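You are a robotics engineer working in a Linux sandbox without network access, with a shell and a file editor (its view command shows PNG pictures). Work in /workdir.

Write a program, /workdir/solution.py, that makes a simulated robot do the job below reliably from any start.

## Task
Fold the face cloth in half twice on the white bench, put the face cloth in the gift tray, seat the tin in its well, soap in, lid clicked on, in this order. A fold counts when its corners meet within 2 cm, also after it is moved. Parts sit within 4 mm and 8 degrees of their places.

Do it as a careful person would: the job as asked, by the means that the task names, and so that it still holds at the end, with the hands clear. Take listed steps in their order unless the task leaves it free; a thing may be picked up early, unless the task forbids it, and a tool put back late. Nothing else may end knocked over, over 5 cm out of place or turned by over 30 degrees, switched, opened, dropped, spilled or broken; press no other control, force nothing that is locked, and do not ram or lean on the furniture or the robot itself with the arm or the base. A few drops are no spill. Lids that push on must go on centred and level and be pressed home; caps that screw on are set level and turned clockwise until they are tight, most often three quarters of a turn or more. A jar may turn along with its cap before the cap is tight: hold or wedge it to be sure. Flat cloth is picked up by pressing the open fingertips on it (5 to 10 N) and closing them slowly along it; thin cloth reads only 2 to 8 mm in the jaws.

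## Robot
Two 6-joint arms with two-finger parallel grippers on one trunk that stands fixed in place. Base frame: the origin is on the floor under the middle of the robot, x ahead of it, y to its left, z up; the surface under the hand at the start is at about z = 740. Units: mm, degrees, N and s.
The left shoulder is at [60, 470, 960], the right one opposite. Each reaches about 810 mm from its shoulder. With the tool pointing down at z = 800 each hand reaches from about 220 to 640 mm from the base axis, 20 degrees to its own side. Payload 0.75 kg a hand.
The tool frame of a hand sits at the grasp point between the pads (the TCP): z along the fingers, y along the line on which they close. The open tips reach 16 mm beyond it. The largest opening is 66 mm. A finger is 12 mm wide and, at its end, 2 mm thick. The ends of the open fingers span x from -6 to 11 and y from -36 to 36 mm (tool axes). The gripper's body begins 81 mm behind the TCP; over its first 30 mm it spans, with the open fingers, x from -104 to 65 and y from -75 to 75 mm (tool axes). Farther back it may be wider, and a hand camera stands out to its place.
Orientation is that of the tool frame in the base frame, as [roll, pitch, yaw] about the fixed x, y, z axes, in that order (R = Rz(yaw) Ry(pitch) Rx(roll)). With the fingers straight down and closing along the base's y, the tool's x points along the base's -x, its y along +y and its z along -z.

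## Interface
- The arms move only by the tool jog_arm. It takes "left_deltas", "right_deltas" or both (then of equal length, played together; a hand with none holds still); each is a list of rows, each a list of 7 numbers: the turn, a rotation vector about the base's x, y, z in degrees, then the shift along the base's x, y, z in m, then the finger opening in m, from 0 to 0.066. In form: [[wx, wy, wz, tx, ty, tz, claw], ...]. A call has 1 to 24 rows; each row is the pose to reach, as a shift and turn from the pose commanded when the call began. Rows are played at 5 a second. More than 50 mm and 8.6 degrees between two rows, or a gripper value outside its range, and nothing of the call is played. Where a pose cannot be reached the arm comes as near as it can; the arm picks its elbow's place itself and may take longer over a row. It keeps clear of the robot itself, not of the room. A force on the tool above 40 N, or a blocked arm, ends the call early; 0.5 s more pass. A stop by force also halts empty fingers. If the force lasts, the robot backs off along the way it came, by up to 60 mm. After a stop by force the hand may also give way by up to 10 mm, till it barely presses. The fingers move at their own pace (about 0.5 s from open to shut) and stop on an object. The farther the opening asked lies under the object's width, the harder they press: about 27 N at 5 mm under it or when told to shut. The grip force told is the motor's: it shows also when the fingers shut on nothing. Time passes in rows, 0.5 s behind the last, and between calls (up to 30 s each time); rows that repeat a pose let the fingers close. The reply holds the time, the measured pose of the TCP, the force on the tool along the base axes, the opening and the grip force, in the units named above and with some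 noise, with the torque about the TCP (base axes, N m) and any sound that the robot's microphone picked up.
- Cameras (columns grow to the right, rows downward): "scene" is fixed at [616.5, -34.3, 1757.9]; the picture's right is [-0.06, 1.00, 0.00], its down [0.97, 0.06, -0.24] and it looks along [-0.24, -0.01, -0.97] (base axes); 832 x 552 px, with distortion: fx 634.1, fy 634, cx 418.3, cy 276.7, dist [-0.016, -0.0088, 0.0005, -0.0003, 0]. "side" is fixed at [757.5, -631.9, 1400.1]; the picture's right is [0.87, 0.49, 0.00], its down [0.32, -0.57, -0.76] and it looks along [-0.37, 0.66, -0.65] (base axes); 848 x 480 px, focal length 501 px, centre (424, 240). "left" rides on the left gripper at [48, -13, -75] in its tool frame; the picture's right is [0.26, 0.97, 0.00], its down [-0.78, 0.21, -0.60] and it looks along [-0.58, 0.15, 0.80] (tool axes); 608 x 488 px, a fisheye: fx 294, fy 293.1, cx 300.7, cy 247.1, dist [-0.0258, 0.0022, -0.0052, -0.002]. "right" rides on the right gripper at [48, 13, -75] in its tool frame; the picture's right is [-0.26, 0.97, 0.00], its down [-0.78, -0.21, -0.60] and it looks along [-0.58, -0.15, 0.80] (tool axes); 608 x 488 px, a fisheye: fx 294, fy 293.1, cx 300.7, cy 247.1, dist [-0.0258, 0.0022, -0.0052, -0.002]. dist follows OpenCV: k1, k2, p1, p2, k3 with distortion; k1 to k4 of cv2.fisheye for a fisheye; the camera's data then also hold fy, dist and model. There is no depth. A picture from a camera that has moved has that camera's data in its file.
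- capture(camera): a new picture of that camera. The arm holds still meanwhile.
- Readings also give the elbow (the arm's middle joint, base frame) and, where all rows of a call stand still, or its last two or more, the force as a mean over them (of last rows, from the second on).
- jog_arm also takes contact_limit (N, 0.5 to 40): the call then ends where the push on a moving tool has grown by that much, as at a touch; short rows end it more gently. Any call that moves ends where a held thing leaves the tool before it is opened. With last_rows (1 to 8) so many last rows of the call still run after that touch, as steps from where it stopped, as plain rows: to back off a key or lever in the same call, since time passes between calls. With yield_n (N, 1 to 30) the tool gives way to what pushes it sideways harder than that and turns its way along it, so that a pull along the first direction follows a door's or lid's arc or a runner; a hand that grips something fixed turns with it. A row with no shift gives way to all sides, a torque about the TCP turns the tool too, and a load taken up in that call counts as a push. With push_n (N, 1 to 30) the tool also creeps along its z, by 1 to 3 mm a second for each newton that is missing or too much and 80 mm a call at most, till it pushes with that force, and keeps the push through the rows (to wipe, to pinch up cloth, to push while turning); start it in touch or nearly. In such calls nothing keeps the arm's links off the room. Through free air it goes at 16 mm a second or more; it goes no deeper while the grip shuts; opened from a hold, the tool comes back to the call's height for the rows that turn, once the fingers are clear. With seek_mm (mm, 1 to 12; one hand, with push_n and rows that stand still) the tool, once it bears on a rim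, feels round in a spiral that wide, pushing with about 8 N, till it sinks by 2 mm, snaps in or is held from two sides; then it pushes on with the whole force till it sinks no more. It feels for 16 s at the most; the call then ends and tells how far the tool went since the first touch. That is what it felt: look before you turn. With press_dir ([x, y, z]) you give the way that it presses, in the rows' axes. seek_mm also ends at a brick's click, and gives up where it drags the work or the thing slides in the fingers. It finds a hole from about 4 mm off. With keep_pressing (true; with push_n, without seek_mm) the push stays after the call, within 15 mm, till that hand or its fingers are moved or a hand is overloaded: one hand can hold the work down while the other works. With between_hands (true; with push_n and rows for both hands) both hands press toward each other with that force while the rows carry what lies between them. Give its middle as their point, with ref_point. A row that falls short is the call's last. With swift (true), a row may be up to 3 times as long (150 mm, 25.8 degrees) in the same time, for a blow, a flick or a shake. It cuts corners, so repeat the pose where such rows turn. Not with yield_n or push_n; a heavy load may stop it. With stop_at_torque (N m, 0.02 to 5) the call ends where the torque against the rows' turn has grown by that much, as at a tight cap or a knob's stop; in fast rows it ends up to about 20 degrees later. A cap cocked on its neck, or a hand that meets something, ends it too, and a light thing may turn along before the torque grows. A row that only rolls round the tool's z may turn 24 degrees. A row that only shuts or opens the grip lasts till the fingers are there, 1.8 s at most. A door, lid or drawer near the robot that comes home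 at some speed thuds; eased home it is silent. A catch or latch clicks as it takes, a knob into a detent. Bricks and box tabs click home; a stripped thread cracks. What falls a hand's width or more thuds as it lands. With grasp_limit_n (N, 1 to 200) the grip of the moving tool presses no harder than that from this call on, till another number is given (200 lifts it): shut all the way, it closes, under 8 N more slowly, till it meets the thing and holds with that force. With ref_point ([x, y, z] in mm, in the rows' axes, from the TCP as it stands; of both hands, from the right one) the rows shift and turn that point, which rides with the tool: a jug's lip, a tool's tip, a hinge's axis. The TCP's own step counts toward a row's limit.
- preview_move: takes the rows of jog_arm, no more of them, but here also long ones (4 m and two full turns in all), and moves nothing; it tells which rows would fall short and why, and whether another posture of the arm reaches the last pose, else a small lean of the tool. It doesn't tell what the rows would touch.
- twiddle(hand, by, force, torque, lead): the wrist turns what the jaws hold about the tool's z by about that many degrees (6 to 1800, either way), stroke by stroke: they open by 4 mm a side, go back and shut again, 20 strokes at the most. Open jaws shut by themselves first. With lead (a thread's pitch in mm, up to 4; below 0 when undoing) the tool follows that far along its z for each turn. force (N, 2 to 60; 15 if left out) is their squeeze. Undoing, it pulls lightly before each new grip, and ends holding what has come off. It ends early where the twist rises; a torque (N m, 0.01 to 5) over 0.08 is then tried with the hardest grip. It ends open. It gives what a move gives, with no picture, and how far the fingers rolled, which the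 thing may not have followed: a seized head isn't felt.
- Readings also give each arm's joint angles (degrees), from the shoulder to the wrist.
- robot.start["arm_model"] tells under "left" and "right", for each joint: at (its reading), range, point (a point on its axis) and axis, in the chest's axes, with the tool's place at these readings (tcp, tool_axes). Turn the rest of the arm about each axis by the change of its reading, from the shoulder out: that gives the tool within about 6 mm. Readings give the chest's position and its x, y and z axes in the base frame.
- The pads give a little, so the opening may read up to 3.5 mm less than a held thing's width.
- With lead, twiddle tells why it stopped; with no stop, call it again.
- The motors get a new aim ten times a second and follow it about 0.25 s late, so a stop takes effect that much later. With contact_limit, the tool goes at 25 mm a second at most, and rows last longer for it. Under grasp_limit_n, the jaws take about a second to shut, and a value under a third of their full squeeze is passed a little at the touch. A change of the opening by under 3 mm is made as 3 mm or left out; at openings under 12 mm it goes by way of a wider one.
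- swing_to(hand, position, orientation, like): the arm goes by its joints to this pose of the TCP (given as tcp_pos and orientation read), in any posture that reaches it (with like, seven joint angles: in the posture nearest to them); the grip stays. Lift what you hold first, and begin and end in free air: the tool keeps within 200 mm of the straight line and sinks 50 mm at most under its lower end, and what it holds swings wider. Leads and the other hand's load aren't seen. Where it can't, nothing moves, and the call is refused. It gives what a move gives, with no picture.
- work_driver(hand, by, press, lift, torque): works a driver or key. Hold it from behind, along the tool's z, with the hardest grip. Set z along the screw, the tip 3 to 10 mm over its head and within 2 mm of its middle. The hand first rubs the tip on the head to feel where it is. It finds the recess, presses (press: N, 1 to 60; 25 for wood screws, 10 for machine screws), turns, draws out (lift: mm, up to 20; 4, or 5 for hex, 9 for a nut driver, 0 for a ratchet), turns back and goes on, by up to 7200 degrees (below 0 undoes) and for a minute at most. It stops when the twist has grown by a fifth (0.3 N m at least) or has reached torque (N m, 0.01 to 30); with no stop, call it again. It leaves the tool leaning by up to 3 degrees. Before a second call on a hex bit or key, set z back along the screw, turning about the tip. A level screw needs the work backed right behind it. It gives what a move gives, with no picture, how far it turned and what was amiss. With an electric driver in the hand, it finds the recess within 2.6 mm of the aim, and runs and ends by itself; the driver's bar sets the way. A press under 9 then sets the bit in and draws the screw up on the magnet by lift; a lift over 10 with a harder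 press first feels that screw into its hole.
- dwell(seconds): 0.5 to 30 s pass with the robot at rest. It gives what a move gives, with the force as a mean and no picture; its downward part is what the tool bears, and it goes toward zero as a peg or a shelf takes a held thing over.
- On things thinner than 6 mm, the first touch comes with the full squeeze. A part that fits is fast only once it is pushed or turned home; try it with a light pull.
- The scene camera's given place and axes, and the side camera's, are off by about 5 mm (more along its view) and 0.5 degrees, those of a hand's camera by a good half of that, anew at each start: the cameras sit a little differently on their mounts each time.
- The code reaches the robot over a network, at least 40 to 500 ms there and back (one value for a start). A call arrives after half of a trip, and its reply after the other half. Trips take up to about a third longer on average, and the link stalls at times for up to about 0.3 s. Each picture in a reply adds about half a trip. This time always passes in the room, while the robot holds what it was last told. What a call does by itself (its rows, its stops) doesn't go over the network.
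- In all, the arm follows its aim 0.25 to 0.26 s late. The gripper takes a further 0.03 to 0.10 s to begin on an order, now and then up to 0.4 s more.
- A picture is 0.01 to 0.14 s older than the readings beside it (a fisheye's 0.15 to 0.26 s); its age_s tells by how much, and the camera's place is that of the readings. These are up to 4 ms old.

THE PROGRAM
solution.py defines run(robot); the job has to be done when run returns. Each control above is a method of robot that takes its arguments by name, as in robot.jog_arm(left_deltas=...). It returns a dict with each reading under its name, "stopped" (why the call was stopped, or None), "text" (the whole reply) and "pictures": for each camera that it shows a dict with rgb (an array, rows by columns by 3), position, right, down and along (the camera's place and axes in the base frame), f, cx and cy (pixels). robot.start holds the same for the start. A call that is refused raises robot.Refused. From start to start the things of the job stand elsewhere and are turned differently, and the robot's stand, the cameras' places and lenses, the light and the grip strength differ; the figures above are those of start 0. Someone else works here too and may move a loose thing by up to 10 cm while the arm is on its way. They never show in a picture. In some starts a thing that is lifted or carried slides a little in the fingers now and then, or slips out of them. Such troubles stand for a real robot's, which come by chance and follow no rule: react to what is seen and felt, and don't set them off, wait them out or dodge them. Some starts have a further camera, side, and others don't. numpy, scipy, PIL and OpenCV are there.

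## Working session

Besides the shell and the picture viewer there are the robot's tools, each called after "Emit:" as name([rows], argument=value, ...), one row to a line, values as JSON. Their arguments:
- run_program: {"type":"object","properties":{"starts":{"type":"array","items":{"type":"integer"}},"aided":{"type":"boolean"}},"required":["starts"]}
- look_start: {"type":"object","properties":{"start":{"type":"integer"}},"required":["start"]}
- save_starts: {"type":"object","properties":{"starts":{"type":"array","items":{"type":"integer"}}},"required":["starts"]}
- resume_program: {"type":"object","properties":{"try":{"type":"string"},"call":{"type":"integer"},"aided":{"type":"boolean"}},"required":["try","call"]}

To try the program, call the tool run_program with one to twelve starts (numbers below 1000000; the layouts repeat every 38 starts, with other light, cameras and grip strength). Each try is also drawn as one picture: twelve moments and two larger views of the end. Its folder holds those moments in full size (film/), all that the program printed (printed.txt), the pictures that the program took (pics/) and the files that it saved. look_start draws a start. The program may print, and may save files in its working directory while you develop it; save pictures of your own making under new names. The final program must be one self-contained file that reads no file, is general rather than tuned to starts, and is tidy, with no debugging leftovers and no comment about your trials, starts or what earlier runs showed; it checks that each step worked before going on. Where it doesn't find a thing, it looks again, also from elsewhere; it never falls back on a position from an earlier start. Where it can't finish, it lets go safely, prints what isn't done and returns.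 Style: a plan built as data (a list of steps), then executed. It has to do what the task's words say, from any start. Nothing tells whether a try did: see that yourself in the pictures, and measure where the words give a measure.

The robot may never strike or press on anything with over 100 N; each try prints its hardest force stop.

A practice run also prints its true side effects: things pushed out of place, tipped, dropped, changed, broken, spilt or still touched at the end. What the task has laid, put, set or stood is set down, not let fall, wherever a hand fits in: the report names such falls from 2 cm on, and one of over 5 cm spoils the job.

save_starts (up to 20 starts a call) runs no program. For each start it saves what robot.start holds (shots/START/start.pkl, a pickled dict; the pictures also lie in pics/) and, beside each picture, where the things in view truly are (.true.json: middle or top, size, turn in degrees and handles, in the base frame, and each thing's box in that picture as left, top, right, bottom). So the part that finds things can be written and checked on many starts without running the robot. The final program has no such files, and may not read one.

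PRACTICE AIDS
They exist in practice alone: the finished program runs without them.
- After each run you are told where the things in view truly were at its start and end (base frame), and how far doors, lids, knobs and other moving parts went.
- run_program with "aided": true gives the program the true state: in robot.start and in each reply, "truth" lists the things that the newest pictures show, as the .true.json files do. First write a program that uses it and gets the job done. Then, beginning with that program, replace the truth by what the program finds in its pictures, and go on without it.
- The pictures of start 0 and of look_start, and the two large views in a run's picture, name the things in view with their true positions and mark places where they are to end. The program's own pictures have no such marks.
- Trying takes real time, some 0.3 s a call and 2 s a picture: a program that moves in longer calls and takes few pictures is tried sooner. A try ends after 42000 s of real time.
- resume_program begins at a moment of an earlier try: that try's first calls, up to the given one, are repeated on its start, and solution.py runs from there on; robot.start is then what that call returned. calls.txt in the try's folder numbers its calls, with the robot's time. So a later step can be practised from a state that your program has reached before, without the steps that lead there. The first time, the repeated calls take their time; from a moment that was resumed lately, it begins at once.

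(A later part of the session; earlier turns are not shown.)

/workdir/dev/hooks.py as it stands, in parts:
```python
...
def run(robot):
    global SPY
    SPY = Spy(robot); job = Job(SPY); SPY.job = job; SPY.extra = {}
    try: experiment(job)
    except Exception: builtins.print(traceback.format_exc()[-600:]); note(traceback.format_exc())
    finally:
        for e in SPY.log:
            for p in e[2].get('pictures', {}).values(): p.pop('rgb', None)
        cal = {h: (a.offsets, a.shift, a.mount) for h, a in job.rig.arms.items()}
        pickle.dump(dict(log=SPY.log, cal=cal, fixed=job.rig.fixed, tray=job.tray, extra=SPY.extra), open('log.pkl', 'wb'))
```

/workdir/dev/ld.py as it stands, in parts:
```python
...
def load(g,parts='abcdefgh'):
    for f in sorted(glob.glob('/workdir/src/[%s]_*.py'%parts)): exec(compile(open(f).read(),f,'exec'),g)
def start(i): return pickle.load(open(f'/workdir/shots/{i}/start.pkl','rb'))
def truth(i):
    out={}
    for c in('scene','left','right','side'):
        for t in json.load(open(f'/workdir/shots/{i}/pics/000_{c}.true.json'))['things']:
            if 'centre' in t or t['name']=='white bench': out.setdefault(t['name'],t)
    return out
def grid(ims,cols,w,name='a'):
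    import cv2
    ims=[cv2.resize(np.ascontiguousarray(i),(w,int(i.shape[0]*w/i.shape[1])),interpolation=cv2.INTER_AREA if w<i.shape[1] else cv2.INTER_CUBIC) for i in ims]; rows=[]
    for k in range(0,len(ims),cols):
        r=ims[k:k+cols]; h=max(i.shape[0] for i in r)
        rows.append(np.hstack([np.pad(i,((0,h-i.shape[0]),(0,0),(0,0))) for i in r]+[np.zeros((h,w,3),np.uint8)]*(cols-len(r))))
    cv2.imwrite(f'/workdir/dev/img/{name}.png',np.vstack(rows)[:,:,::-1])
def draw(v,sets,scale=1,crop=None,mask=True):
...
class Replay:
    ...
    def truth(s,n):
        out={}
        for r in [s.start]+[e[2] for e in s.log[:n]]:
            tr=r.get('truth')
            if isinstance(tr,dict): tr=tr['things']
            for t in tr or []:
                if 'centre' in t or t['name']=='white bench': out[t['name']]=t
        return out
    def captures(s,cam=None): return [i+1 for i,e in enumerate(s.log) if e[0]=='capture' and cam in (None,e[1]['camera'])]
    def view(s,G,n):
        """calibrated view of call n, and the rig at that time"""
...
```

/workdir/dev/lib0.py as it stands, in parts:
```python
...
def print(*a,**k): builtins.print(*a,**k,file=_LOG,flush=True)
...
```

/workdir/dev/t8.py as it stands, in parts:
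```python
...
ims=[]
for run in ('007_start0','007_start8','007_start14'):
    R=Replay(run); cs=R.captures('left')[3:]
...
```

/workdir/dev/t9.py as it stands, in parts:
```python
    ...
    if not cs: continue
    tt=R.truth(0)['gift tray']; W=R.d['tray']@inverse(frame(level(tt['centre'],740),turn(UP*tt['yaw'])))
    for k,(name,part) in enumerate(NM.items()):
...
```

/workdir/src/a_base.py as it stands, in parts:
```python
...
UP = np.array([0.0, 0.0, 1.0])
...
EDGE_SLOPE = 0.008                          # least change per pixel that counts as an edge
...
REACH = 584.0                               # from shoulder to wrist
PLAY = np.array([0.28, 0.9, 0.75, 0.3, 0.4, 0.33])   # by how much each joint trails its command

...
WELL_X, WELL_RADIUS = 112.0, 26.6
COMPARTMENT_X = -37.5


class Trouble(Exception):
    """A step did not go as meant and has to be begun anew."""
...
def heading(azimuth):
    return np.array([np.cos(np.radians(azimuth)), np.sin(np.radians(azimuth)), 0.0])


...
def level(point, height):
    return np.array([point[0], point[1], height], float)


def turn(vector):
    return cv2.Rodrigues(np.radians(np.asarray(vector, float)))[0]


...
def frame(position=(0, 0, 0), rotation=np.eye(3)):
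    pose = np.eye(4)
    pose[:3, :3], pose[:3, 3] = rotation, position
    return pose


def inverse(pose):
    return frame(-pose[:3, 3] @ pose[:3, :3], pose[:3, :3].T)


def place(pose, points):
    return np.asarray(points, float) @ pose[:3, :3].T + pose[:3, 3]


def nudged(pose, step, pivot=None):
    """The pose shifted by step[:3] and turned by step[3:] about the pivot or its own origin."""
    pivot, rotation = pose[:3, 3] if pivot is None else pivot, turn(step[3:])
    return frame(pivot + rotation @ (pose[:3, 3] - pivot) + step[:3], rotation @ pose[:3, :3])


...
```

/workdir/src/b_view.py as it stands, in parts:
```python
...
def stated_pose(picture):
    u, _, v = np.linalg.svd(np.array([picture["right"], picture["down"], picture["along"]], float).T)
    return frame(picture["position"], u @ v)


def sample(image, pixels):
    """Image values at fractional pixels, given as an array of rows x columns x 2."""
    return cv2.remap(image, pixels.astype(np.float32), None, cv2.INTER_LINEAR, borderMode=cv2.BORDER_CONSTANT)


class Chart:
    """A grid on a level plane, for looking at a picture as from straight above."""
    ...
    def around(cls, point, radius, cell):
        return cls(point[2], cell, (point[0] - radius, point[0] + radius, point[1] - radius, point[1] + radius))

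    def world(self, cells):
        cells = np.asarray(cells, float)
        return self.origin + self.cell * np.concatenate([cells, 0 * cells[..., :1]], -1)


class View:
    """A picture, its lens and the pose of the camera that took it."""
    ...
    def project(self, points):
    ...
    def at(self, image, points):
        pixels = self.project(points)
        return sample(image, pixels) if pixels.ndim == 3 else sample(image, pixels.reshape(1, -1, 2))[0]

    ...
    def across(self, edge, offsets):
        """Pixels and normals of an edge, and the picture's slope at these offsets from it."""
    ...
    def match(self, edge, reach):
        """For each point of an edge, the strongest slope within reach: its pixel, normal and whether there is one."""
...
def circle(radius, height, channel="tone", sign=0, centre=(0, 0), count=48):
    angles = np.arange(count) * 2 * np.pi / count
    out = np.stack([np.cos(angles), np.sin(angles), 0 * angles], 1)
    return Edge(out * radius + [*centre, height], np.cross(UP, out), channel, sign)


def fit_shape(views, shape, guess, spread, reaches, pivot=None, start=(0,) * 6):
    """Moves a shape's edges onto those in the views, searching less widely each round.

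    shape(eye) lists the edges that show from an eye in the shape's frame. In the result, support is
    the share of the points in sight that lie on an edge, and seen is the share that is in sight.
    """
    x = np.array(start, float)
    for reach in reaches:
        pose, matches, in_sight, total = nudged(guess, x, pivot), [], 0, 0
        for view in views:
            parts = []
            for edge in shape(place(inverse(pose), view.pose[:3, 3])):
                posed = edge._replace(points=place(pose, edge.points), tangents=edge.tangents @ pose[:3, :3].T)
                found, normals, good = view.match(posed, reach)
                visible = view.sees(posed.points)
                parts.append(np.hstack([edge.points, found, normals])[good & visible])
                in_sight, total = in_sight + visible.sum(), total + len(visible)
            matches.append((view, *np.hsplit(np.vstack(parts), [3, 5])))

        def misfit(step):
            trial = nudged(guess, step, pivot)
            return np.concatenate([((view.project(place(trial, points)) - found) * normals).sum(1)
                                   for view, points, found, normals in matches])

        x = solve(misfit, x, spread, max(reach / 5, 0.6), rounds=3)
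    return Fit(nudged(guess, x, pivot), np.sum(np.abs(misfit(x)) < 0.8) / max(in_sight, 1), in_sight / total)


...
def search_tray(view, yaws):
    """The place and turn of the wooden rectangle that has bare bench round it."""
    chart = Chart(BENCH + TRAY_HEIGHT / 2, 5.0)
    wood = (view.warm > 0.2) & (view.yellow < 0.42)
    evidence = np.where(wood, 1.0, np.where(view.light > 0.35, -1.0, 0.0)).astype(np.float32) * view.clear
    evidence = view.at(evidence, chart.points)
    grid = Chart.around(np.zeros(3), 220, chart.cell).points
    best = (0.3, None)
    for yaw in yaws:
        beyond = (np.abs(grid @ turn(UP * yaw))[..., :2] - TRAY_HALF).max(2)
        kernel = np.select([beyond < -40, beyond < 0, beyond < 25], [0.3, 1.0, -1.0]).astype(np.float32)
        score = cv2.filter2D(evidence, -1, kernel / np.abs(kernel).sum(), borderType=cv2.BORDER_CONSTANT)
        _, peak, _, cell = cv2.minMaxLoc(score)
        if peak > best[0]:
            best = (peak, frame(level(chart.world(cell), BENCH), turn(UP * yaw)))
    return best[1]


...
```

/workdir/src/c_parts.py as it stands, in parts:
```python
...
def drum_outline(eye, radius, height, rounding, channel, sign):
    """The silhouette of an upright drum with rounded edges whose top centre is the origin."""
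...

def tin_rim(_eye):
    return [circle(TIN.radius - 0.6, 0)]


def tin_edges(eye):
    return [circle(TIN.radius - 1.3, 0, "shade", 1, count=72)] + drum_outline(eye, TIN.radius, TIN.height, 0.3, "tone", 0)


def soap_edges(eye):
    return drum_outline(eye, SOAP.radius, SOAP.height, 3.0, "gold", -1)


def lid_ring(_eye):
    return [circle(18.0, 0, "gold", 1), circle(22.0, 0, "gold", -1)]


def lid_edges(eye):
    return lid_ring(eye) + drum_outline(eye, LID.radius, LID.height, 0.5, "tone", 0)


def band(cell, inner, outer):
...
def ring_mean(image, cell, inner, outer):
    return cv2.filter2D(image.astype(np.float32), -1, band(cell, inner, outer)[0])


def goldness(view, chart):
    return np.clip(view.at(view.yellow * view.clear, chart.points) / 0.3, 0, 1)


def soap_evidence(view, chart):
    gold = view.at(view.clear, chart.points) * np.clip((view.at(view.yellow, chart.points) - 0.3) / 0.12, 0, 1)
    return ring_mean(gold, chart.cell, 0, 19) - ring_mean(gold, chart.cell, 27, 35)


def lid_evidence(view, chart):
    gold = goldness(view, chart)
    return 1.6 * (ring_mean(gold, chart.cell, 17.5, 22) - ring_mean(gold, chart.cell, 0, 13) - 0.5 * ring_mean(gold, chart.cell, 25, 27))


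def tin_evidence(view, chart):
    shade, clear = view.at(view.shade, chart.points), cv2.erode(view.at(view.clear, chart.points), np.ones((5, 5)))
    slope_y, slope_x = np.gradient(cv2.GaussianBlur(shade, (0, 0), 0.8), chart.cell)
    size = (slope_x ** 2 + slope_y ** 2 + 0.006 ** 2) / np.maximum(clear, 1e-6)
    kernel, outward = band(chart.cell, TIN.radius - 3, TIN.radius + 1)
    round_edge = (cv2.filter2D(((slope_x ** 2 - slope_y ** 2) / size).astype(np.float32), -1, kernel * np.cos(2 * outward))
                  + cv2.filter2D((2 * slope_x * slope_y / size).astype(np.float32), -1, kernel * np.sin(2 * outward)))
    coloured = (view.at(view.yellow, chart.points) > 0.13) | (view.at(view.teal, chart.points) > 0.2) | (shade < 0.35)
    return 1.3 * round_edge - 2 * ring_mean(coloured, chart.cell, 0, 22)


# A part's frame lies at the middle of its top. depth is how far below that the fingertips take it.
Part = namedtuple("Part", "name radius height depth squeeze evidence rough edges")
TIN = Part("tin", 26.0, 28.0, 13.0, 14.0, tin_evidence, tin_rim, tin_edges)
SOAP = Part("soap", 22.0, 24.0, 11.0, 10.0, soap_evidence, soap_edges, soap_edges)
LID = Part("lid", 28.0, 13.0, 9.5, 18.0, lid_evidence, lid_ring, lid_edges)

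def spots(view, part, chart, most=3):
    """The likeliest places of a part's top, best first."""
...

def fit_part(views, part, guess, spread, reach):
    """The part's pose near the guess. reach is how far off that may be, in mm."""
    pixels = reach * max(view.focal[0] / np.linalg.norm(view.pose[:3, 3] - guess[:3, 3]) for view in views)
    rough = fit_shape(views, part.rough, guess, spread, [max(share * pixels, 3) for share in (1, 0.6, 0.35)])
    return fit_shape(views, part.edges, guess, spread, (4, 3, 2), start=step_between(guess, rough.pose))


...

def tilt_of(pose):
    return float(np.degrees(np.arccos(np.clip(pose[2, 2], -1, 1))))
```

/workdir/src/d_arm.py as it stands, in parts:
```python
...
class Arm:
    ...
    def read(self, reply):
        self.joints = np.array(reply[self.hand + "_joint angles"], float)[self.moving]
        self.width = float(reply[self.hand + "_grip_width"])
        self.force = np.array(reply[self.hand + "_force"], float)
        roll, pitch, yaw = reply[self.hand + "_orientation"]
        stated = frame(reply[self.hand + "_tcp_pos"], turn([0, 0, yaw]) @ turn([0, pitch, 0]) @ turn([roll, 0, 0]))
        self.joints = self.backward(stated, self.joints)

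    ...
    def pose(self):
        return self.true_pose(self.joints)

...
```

```bash
cd /workdir; sed -i 's/pickle.dump(dict(log=SPY.log,/st = {**SPY.start, "pictures": {c: {k: v for k, v in p.items() if k != "rgb"} for c, p in SPY.start["pictures"].items()}}\n        pickle.dump(dict(start=st, log=SPY.log,/' dev/hooks.py
cat > dev/t10.py <<'EOF'
from ld import *
load(globals())
S={}
for i in range(38):
    s=start(i); T=truth(i)
    for cam in('scene','left','right'):
        p=s['pictures'][cam]; v=View(p,stated_pose(p))
        for t in json.load(open(f'shots/{i}/pics/000_{cam}.true.json'))['things']:
            if 'box' not in t or t['name'] in('white bench','soap tin lid','shirt board'): continue
            l,u,r,b=t['box']; w,h=(r-l)//3,(b-u)//3; sl=np.s_[max(u+h,0):b-h,max(l+w,0):r-w]; m=v.light[sl]>(.0 if t['name']=='tin board' else .3)
            if m.size and m.mean()>.8: S.setdefault(t['name'],[]).append([np.median(getattr(v,c)[sl][m]) for c in('yellow','warm','teal','light','gold')])
for k,a in S.items():
    print(k,len(a),*[n+str(np.percentile(np.array(a)[:,j],[2,50,98]).round(2)) for j,n in enumerate(('yellow','warm','teal','light','gold'))])
EOF
python3 dev/t10.py
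```

```text
face cloth 109 yellow[-0.03 -0.02  0.01] warm[-0.41 -0.36 -0.01] teal[0.   0.35 0.39] light[0.41 0.47 1.08] gold[-0.03 -0.02  0.01]
gift tray 74 yellow[0.15 0.19 0.22] warm[0.25 0.3  0.33] teal[-0.13 -0.12 -0.1 ] light[0.55 0.65 0.73] gold[0.14 0.21 0.26]
soap tin 95 yellow[-0.03 -0.    0.01] warm[-0.07 -0.    0.01] teal[-0.    0.    0.04] light[0.51 0.84 1.38] gold[-0.07 -0.    0.01]
round soap 113 yellow[0.28 0.33 0.37] warm[0.33 0.39 0.45] teal[-0.09 -0.07 -0.03] light[0.76 0.87 0.99] gold[0.41 0.49 0.61]
tin board 114 yellow[-0.03 -0.02  0.12] warm[-0.06 -0.04  0.15] teal[-0.04  0.02  0.03] light[0.4  0.45 0.52] gold[-0.03 -0.01  0.09]
folded yellow t-shirt 94 yellow[0.1  0.42 0.49] warm[0.17 0.53 0.59] teal[-0.15 -0.13 -0.06] light[0.4  0.56 0.78] gold[0.1  0.36 0.45]
```

```bash
cd /workdir; python3 - <<'EOF'
s=open('src/c_parts.py').read()
a=s.index('def goldness'); b=s.index('def tin_evidence')
s=s[:a]+'''def soap_evidence(view, chart):
    gold = np.clip((view.at(view.yellow * view.clear, chart.points) - 0.19) / 0.07, 0, 1)
    return ring_mean(gold, chart.cell, 0, 18) - ring_mean(gold, chart.cell, 28, 36)


def lid_evidence(view, chart):
    gold = np.clip(view.at(view.yellow * view.clear, chart.points) / 0.12, 0, 1)
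    inside = ring_mean(gold, chart.cell, 0, 13) + ring_mean(view.at(view.light, chart.points) < 0.4, chart.cell, 0, 22)
    return 1.3 * (ring_mean(gold, chart.cell, 17.5, 22) - inside - 0.5 * ring_mean(gold, chart.cell, 25, 27))


'''+s[b:]
s=s.replace('''    coloured = (view.at(view.yellow, chart.points) > 0.13) | (view.at(view.teal, chart.points) > 0.2) | (shade < 0.35)
    return 1.3 * round_edge - 2 * ring_mean(coloured, chart.cell, 0, 22)
''','''    not_metal = (view.at(view.yellow, chart.points) > 0.08) | (view.at(view.teal, chart.points) > 0.2) | (shade < 0.55)
    return 1.3 * round_edge - 2 * ring_mean(not_metal, chart.cell, 0, 22)
''')
open('src/c_parts.py','w').write(s)
s=open('src/b_view.py').read()
s=s.replace("wood = (view.warm > 0.2) & (view.yellow < 0.42)","wood = (view.warm > 0.17) & (view.yellow < 0.33)").replace("view.light > 0.35, -1.0","view.light > 0.5, -1.0")
open('src/b_view.py','w').write(s)
EOF
sed -i "s/R.truth(0)\['gift tray'\]/R.truth(3)['gift tray']/" dev/t9.py; python3 dev/t9.py
```

```text
[[1.1  0.43 1.11 1.01 1.06 1.09 1.05 1.05 0.63 0.81 0.97 0.45 0.8  1.1  0.81 1.14 1.   0.92 1.08 1.05 0.84 0.81 0.7  0.66 0.99 0.99 1.11 0.84 1.17 0.6  1.12 0.92 0.65 0.64 1.11 0.58 0.46 1.13]
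 [0.52 0.65 0.77 0.78 0.57 0.85 0.71 0.72 0.66 0.45 0.68 1.05 0.82 0.61 1.01 0.87 0.65 0.54 1.13 0.64 0.65 0.59 1.05 0.65 0.61 0.56 0.58 0.97 0.49 0.95 0.84 0.52 0.68 0.73 0.73 0.96 0.84 0.92]
 [1.   0.91 0.92 1.   0.97 1.   0.98 0.97 0.98 0.99 0.98 0.95 1.   0.98 0.94 0.9  0.95 1.   0.98 1.   0.97 0.93 0.99 0.98 0.96 0.93 1.   0.93 0.99 0.98 0.98 1.   0.95 0.98 0.97 0.99 0.95 0.94]
 [0.58 0.63 0.51 0.48 0.57 0.63 0.82 0.53 0.53 0.65 0.53 0.59 0.54 0.61 0.54 0.64 0.59 0.93 0.54 0.7  0.63 0.63 0.84 0.56 0.78 0.58 0.63 0.82 0.84 0.66 0.56 0.64 0.53 0.67 0.57 0.52 0.67 0.52]
 [1.12 0.99 0.91 1.21 1.05 0.95 1.15 0.85 0.97 0.17 1.05 0.7  0.84 1.02 0.7  0.93 1.13 1.19 0.58 1.21 1.19 1.01 0.65 1.04 1.2  1.11 1.1  0.59 1.23 0.78 0.79 1.25 1.06 1.12 0.96 0.74 0.76 0.73]
 [0.17 0.18 0.16 0.14 0.16 0.21 0.18 0.18 0.12 0.19 0.19 0.13 0.16 0.12 0.14 0.22 0.17 0.13 0.12 0.17 0.16 0.15 0.13 0.17 0.16 0.15 0.18 0.18 0.16 0.15 0.13 0.15 0.19 0.15 0.14 0.15 0.23 0.15]]
start0 | tin | 0 | [-0.4 -1.1 -0.1] t 0.9 s0.82 | [-0.3 -1.  -0.3] t 0.2 s0.97 | [-0.3 -1.1 -0.3] t 0.3 s0.88
start0 | lid | 10 | [ 0.5 -1.5 -0.3] t 9.7 s0.89 | [ 0.7 -1.2  0.2] t10.2 s0.92 | [ 0.6 -1.2  0.2] t10.3 s0.90
start14 | tin | 12 | [-2.4 -3.  -1.6] t11.8 s0.72 | [-2.3 -3.2  0.1] t12.4 s0.65 | [-2.4 -3.2  0.1] t13.0 s0.64
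start14 | lid | 0 | [ 0.8 -3.9  1.2] t 0.4 s0.94 | [ 1.  -4.   1.8] t 0.2 s0.97 | [ 0.8 -3.8  2. ] t 0.6 s0.94
start21 | tin | 13 | [-2.9 -0.6  3.3] t 6.2 s0.59 | None | None
start21 | lid | 9 | [ 2.8 -1.5 -1.5] t10.9 s0.90 | [1.  0.1 0. ] t 8.5 s0.92 | [ 2.6 -1.2 -2. ] t10.8 s0.63
start3 | tin | 10 | [ 0.2  2.  -0.8] t10.8 s0.56 | [0.2 4.  1. ] t10.3 s0.68 | [0.5 3.6 0.5] t11.6 s0.58
start3 | lid | 0 | [-1.5  3.4  0.2] t 0.4 s0.92 | [-1.5  3.7  0.7] t 0.4 s0.93 | [-1.5  3.6  0.6] t 0.4 s0.92
start36 | tin | 11 | [ 0.7 -0.9 -2.4] t14.9 s0.60 | [-0.4  0.8  0.5] t11.4 s0.68 | [-0.5  0.8  0.4] t11.4 s0.57
start36 | lid | 7 | [-0.3 -0.1  0.7] t 6.7 s0.99 | [0.7 0.1 1. ] t 7.2 s0.90 | [-0.2  0.5  2. ] t 7.0 s0.73
start37 | tin | 0 | [ 0.9  3.1 -0.5] t 0.7 s0.79 | [ 1.2  3.2 -0. ] t 0.4 s0.92 | [ 1.1  3.2 -0.1] t 0.4 s0.82
start37 | lid | 8 | [-2.3  3.  -2.2] t 7.2 s0.85 | [-2.3  3.4 -0.9] t 7.9 s0.91 | [-2.5  3.5 -0.7] t 8.1 s0.86
start5 | tin | 0 | [-1.5 -0.7  0.4] t 0.6 s0.73 | [-0.8 -0.9  0.5] t 0.8 s0.78 | [-0.9 -0.9  0.6] t 0.7 s0.71
start5 | lid | 0 | [ 0.1 -0.4  1. ] t 0.6 s0.94 | [ 0.3 -0.3  1.4] t 0.3 s0.89 | [ 0.1 -0.3  1.5] t 0.6 s0.93
start8 | tin | 12 | [ 0.5 -2.7 -1.1] t16.7 s0.60 | [-0.7 -2.2 -0.1] t12.2 s0.76 | [-0.5 -2.5 -0.5] t12.8 s0.62
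start8 | lid | 0 | [ 1.4 -2.7  0.1] t 0.3 s0.94 | [ 1.5 -2.6  1. ] t 0.4 s0.96 | [ 1.3 -2.5  1.2] t 0.7 s0.92
0.2580838203430176
```

```bash
cd /workdir; cat > dev/t11.py <<'EOF'
from ld import *
load(globals())
ims=[]
for run in ('21','3','36','14'):
    R=Replay('007_start'+run); cs=R.captures('left')[3:]; c=np.array(R.truth(cs[1])['soap tin']['centre'])
    for n in cs[:2]:
        v=R.view(globals(),n)[0]; part=TIN; near=level(c,773)
        tilts = [np.zeros(3)] + [10 * heading(azimuth) for azimuth in range(0, 360, 90)]
        fits=[fit_part([v], part, frame(spot, turn(tilt)), [5, 5, 5, 8, 8, 0.01], 4) for spot in spots(v, part, Chart.around(near,100,1.0)) for tilt in tilts]
        f=max(fits,key=lambda f:f.support); print(run,np.array([f.support for f in fits]))
        ims.append(draw(v,[(place(f.pose,e.points),(0,255,0)) for e in part.edges(place(inverse(f.pose),v.pose[:3,3]))],3,(c,int(40*294/np.linalg.norm(c-v.pose[:3,3]))),False))
grid(ims,4,420)
EOF
python3 dev/t11.py
```

```text
21 [0.32 0.35 0.29 0.34 0.29 0.58 0.35 0.32 0.52 0.58 0.2  0.22 0.19 0.18 0.21]
21 [0.37 0.34 0.36 0.41 0.38 0.17 0.22 0.19 0.18 0.22 0.28 0.28 0.28 0.32 0.19]
3 [0.26 0.28 0.31 0.28 0.29 0.52 0.55 0.48 0.54 0.58 0.18 0.19 0.18 0.16 0.21]
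3 [0.67 0.68 0.44 0.68 0.68 0.25 0.15 0.25 0.2  0.23 0.12 0.18 0.17 0.16 0.13]
36 [0.6  0.54 0.58 0.58 0.59 0.2  0.18 0.13 0.18 0.23 0.22 0.25 0.25 0.18 0.19]
36 [0.67 0.68 0.48 0.68 0.67 0.26 0.2  0.27 0.26 0.23 0.18 0.15 0.18 0.15 0.17]
14 [0.73 0.72 0.69 0.72 0.7  0.31 0.31 0.34 0.38 0.32 0.16 0.17 0.17 0.15 0.14]
14 [0.65 0.51 0.65 0.64 0.61 0.26 0.22 0.28 0.27 0.31 0.15 0.19 0.16 0.13 0.15]
```

View /workdir/dev/img/a.png

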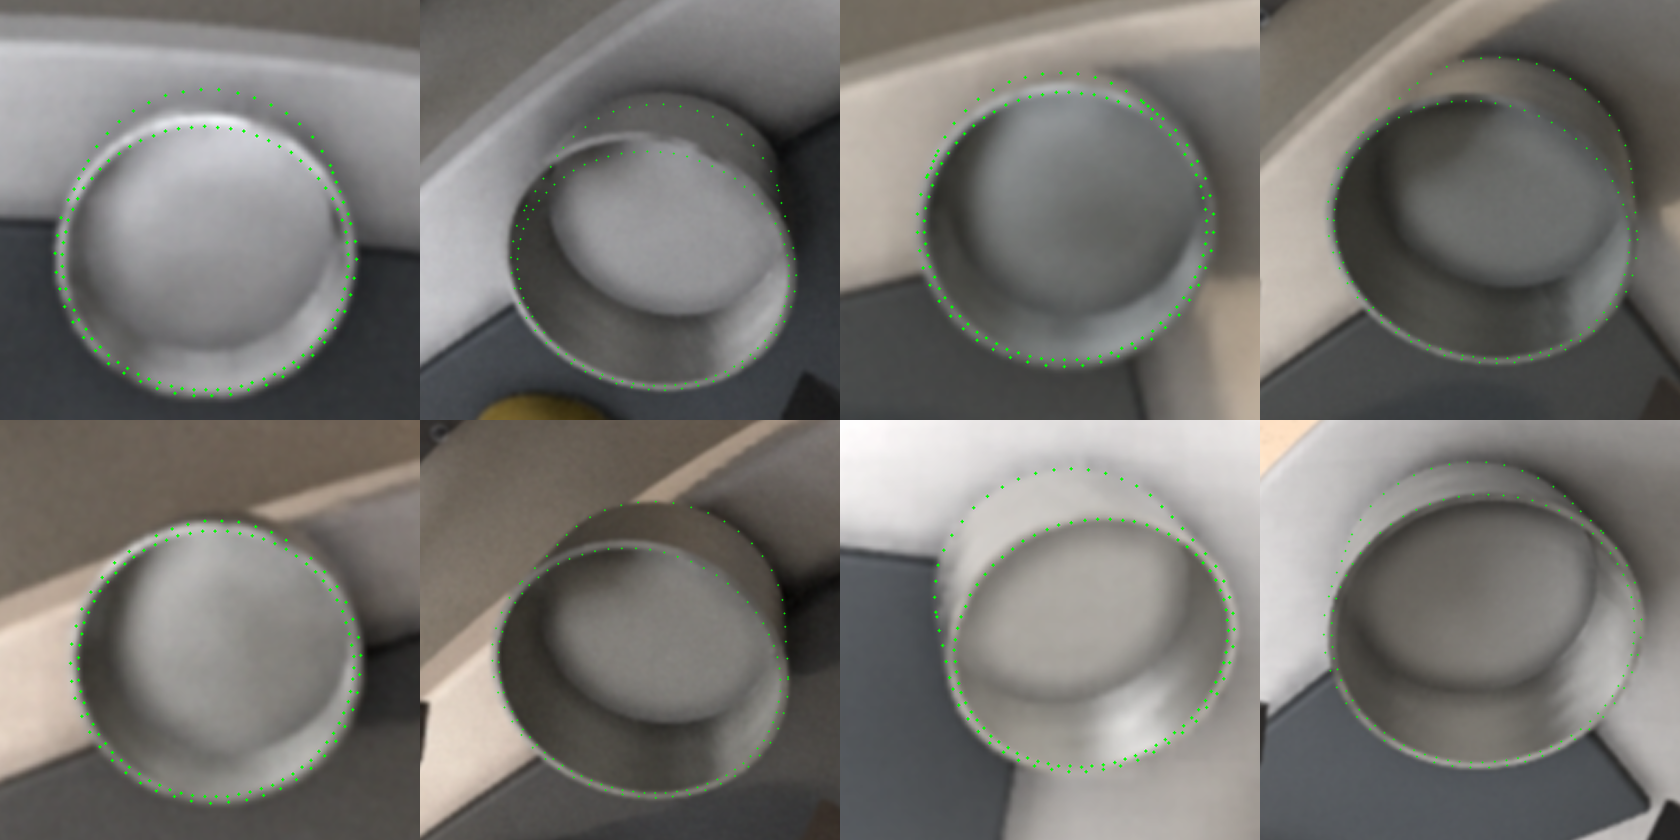

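```bash
cd /workdir; python3 - <<'EOF'
s=open('src/b_view.py').read()
s=s.replace('''def fit_shape(views''','''def posed_edges(view, shape, pose):
    """The shape's edges that show in the view, each in the shape's frame and in the world."""
    return [(edge, edge._replace(points=place(pose, edge.points), tangents=edge.tangents @ pose[:3, :3].T))
            for edge in shape(place(inverse(pose), view.pose[:3, 3]))]


def scan_shape(view, shape, guess, spread, start):
    """Tries many steps from the guess, and returns the one that lays the shape on the most edges."""
    offsets, rows, motions = np.arange(-60.0, 61.0), [], []
    for edge, posed in posed_edges(view, shape, nudged(guess, start)):
        pixels, normals, slope = view.across(posed, offsets)
        free = sample(view.clear, pixels[:, None] + normals[:, None] * offsets[:, None])
        rows.append(np.maximum(slope, 0) / (np.abs(slope) + 2 * EDGE_SLOPE) * free)
        motions.append([((view.project(place(nudged(guess, start + dx), edge.points)) - pixels) * normals).sum(1) / 0.01
                        for dx in np.eye(6) * 0.01])
    table, motion = np.vstack(rows).astype(np.float32), np.hstack(motions)
    random = np.random.default_rng(0)
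    steps = random.normal(size=(6000, 6)) * spread
    for blur, scatter in ((2.0, 0.3), (1.5, 0.15), (1.0, 0.07), (0.7, 0.0)):
        columns = np.clip(np.rint((steps - start) @ motion).astype(int) + 60, 0, 120)
        score = cv2.GaussianBlur(table, (13, 1), blur)[np.arange(len(table)), columns].mean(1)
        best = steps[np.argsort(0.004 * ((steps / spread) ** 2).sum(1) - score)[:60]]
        steps = np.repeat(best, 60, 0) + random.normal(size=(3600, 6)) * spread * scatter
    return best[0]


def fit_shape(views''')
s=s.replace('''            for edge in shape(place(inverse(pose), view.pose[:3, 3])):
                posed = edge._replace(points=place(pose, edge.points), tangents=edge.tangents @ pose[:3, :3].T)
''','''            for edge, posed in posed_edges(view, shape, pose):
''')
open('src/b_view.py','w').write(s)
s=open('src/c_parts.py').read()
a=s.index('def fit_part'); b=s.index('def tilt_of')
s=s[:a]+'''def fit_part(view, part, guess, spread):
    step = np.zeros(6)
    for _ in range(2):
        step = scan_shape(view, part.edges, guess, np.asarray(spread, float), step)
    return fit_shape([view], part.edges, guess, spread, (3, 2, 2), start=step)


def find_part(view, part, near, radius):
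    """The best fit of a part that stands about upright within radius of a point, or None."""
    fits = [fit_part(view, part, frame(spot), [3, 3, 2.5, 7, 7, 0.01])
            for spot in spots(view, part, Chart.around(near, radius + 40, 1.0))]
    fit = max((each for each in fits if each.seen > 0.6), key=lambda each: each.support, default=None)
    return fit if fit and fit.support > 0.5 else None


'''+s[b:]
s=s.replace('''def tin_rim(_eye):
    return [circle(TIN.radius - 0.6, 0)]


''','').replace('''def lid_ring(_eye):
    return [circle(18.0, 0, "gold", 1), circle(22.0, 0, "gold", -1)]


def lid_edges(eye):
    return lid_ring(eye) + drum_outline(eye, LID.radius, LID.height, 0.5, "tone", 0)
''','''def lid_edges(eye):
    ring = [circle(LID_RING[0], 0, "gold", 1), circle(LID_RING[1], 0, "gold", -1)]
    return ring + drum_outline(eye, LID.radius, LID.height, 0.5, "tone", 0)
''').replace("evidence rough edges","evidence edges").replace("tin_rim, ","").replace("soap_edges, soap_edges","soap_edges").replace("lid_ring, ","").replace("TIN.radius - 1.3, 0","TIN_BORE, 0")
open('src/c_parts.py','w').write(s)
s=open('src/a_base.py').read()
s=s.replace('COMPARTMENT_X = -37.5\n','COMPARTMENT_X = -37.5\nTIN_BORE = 24.7                             # radius\nLID_RING = (18.0, 22.0)                     # radii of the gold ring on the lid\n')
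s=s.replace("[0.28, 0.9, 0.75, 0.3, 0.4, 0.33]","[0.2, 0.58, 0.44, 0.07, 0.09, 0.12]")
open('src/a_base.py','w').write(s)
EOF
cat > dev/t9.py <<'EOF'
from ld import *
load(globals())
NM={'soap tin':TIN,'round soap':SOAP,'soap tin lid':LID}; RES={}
for run in sorted(glob.glob('runs/007_*')):
    R=Replay(run[5:]); cs=R.captures('left')[3:]
    if not cs: continue
    tt=R.truth(3)['gift tray']; W=R.d['tray']@inverse(frame(level(tt['centre'],740),turn(UP*tt['yaw'])))
    for k,(name,part) in enumerate(NM.items()):
        vs=[R.view(globals(),n)[0] for n in cs[2*k:2*k+2]]; t=R.truth(cs[2*k+1])[name]; c=place(W,t['centre']); o=[]
        for v in vs:
            t0=time.time(); f=find_part(v,part,level(c,745+part.height),60)
            o.append('None' if not f else '%s t%4.1f s%.2f'%((place(f.pose,(0,0,-part.height/2))-c).round(1),tilt_of(f.pose),f.support))
        for j,(e,pe) in enumerate(posed_edges(v,part.edges,f.pose)[:3]):
            fo,n,g=v.match(pe,3); RES.setdefault((name,j),[]).append(np.median(((fo-v.project(pe.points))*n).sum(1)[g])*np.linalg.norm(f.pose[:3,3]-v.pose[:3,3])/294)
        if k!=2: print(run[9:],part.name,t['tilt'],*o,sep=' | ')
print(time.time()-t0)
for k,v in RES.items(): print(k,np.array(v))
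EOF
python3 dev/t9.py
```

```text
start0 | tin | 0 | [-0.3 -1.1 -0.2] t 0.9 s0.81 | [-0.3 -1.  -0.3] t 0.2 s0.97
start0 | soap | 0 | [ 0.  -1.  -0.4] t 5.7 s1.00 | [ 0.8 -1.7 -1.1] t 4.3 s0.86
start14 | tin | 12 | [-2.5 -3.  -1.4] t11.8 s0.74 | [-1.9 -3.2  0.1] t12.3 s0.84
start14 | soap | 0 | [-0.9 -3.  -1.2] t 3.9 s0.97 | [-0.2 -3.2 -1. ] t 1.4 s0.79
start21 | tin | 13 | [ 0.6 -0.2 -0.1] t15.6 s0.62 | [0.5 0.4 0.9] t13.5 s0.62
start21 | soap | 0 | [-0.7 -0.2 -1. ] t 4.4 s0.93 | [ 0.9  0.2 -0.9] t 4.3 s0.88
start3 | tin | 10 | [ 1.5  2.9 -1.6] t13.4 s0.56 | [0.2 3.9 0.9] t10.4 s0.64
start3 | soap | 0 | [-1.6  3.2 -0.6] t 4.3 s1.00 | [-0.4  2.7 -0.7] t 4.2 s0.83
start36 | tin | 11 | [-0.4  0.6 -0.7] t11.0 s0.55 | [-0.5  0.8  0.5] t11.4 s0.68
start36 | soap | 0 | [-1.1  0.7 -0.3] t 6.3 s1.00 | [ 0.4  0.3 -0.9] t 5.1 s0.81
start37 | tin | 0 | [ 0.9  3.  -0.5] t 0.7 s0.79 | [ 1.2  3.2 -0.1] t 0.4 s0.92
start37 | soap | 0 | [ 8.2 31.4 -2.7] t 3.7 s0.93 | [ 0.1  2.6 -2. ] t 5.3 s0.94
start5 | tin | 0 | [ 1.2 -0.3 -1.8] t 6.2 s0.57 | [-0.7 -0.9  0.5] t 0.8 s0.77
start5 | soap | 0 | [-1.  -0.5 -0.4] t 5.7 s1.00 | [ 0.4 -1.3 -1. ] t 4.9 s0.84
start8 | tin | 12 | None | [-0.7 -2.2 -0.1] t12.1 s0.78
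start8 | soap | 0 | [ 0.  -2.6 -1.2] t 4.2 s0.97 | [ 1.5 -3.4 -0.6] t 3.3 s0.88
0.13596558570861816
('soap tin', 0) [-0.04 -0.01 -0.04 -0.04 -0.05 -0.04  0.02 -0.09]
('soap tin', 1) [ 0.08  0.03  0.1   0.02  0.03  0.11 -0.12 -0.03]
('soap tin', 2) [ 0.07  0.03 -0.11  0.12 -0.04  0.13  0.09  0.04]
('round soap', 0) [-0.04 -0.05 -0.06 -0.02 -0.02 -0.08 -0.04 -0.07]
('round soap', 1) [0.68 0.14 0.39 0.58 0.34 0.29 0.51 0.46]
('round soap', 2) [0.16 0.06 0.39 0.31 0.73 0.25 0.49 0.27]
('soap tin lid', 0) [0.08 0.09 0.13 0.07 0.06 0.06 0.06 0.08]
('soap tin lid', 1) [-0.01 -0.02 -0.03 -0.05 -0.01 -0.02 -0.01 -0.04]
('soap tin lid', 2) [-0.1  -0.07 -0.06 -0.01 -0.12 -0.13 -0.04 -0.05]
```

```bash
cd /workdir; ls; ls src dev; wc -l src/*.py dev/*.py; cat dev/build.sh
```

```text
__pycache__
dev
pics
runs
shots
solution.py
src
start0
dev:
an1.py
an2.py
build.sh
camerr.py
e1.py
e2.py
e3.py
e4.py
f1.py
fing.py
fing2.py
geo.py
hooks.py
img
kin.py
layouts.txt
ld.py
lib0.py
mont.py
ov.py
poseerr.pkl
sheet.py
t1.py
t10.py
t11.py
t2.py
t3.py
t4.py
t5.py
t6.py
t7.py
t8.py
t9.py
tab.py
tray1.py
x1.py
x2.py
zoom.py

src:
a_base.py
b_view.py
c_parts.py
d_arm.py
e_cal.py
  108 src/a_base.py
  268 src/b_view.py
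  101 src/c_parts.py
  178 src/d_arm.py
   97 src/e_cal.py
   21 dev/an1.py
   19 dev/an2.py
   21 dev/camerr.py
   26 dev/e1.py
   28 dev/e2.py
   55 dev/e3.py
   51 dev/e4.py
   49 dev/f1.py
   47 dev/fing.py
   48 dev/fing2.py
   29 dev/geo.py
   39 dev/hooks.py
   21 dev/kin.py
   66 dev/ld.py
   70 dev/lib0.py
   16 dev/mont.py
   19 dev/ov.py
   16 dev/sheet.py
    9 dev/t1.py
   13 dev/t10.py
   12 dev/t11.py
   20 dev/t2.py
   11 dev/t3.py
   19 dev/t4.py
    9 dev/t5.py
   29 dev/t6.py
    6 dev/t7.py
    8 dev/t8.py
   17 dev/t9.py
   11 dev/tab.py
   79 dev/tray1.py
   12 dev/x1.py
   16 dev/x2.py
   14 dev/zoom.py
 1678 total
#!/bin/bash
# build.sh [experiment]  -> solution.py
cd /workdir
if [ -n "$1" ]; then cat src/[a-y]_*.py dev/hooks.py dev/$1.py > solution.py; else cat src/[a-z]_*.py > solution.py; fi
python3 -m py_compile solution.py && wc -l solution.py
```

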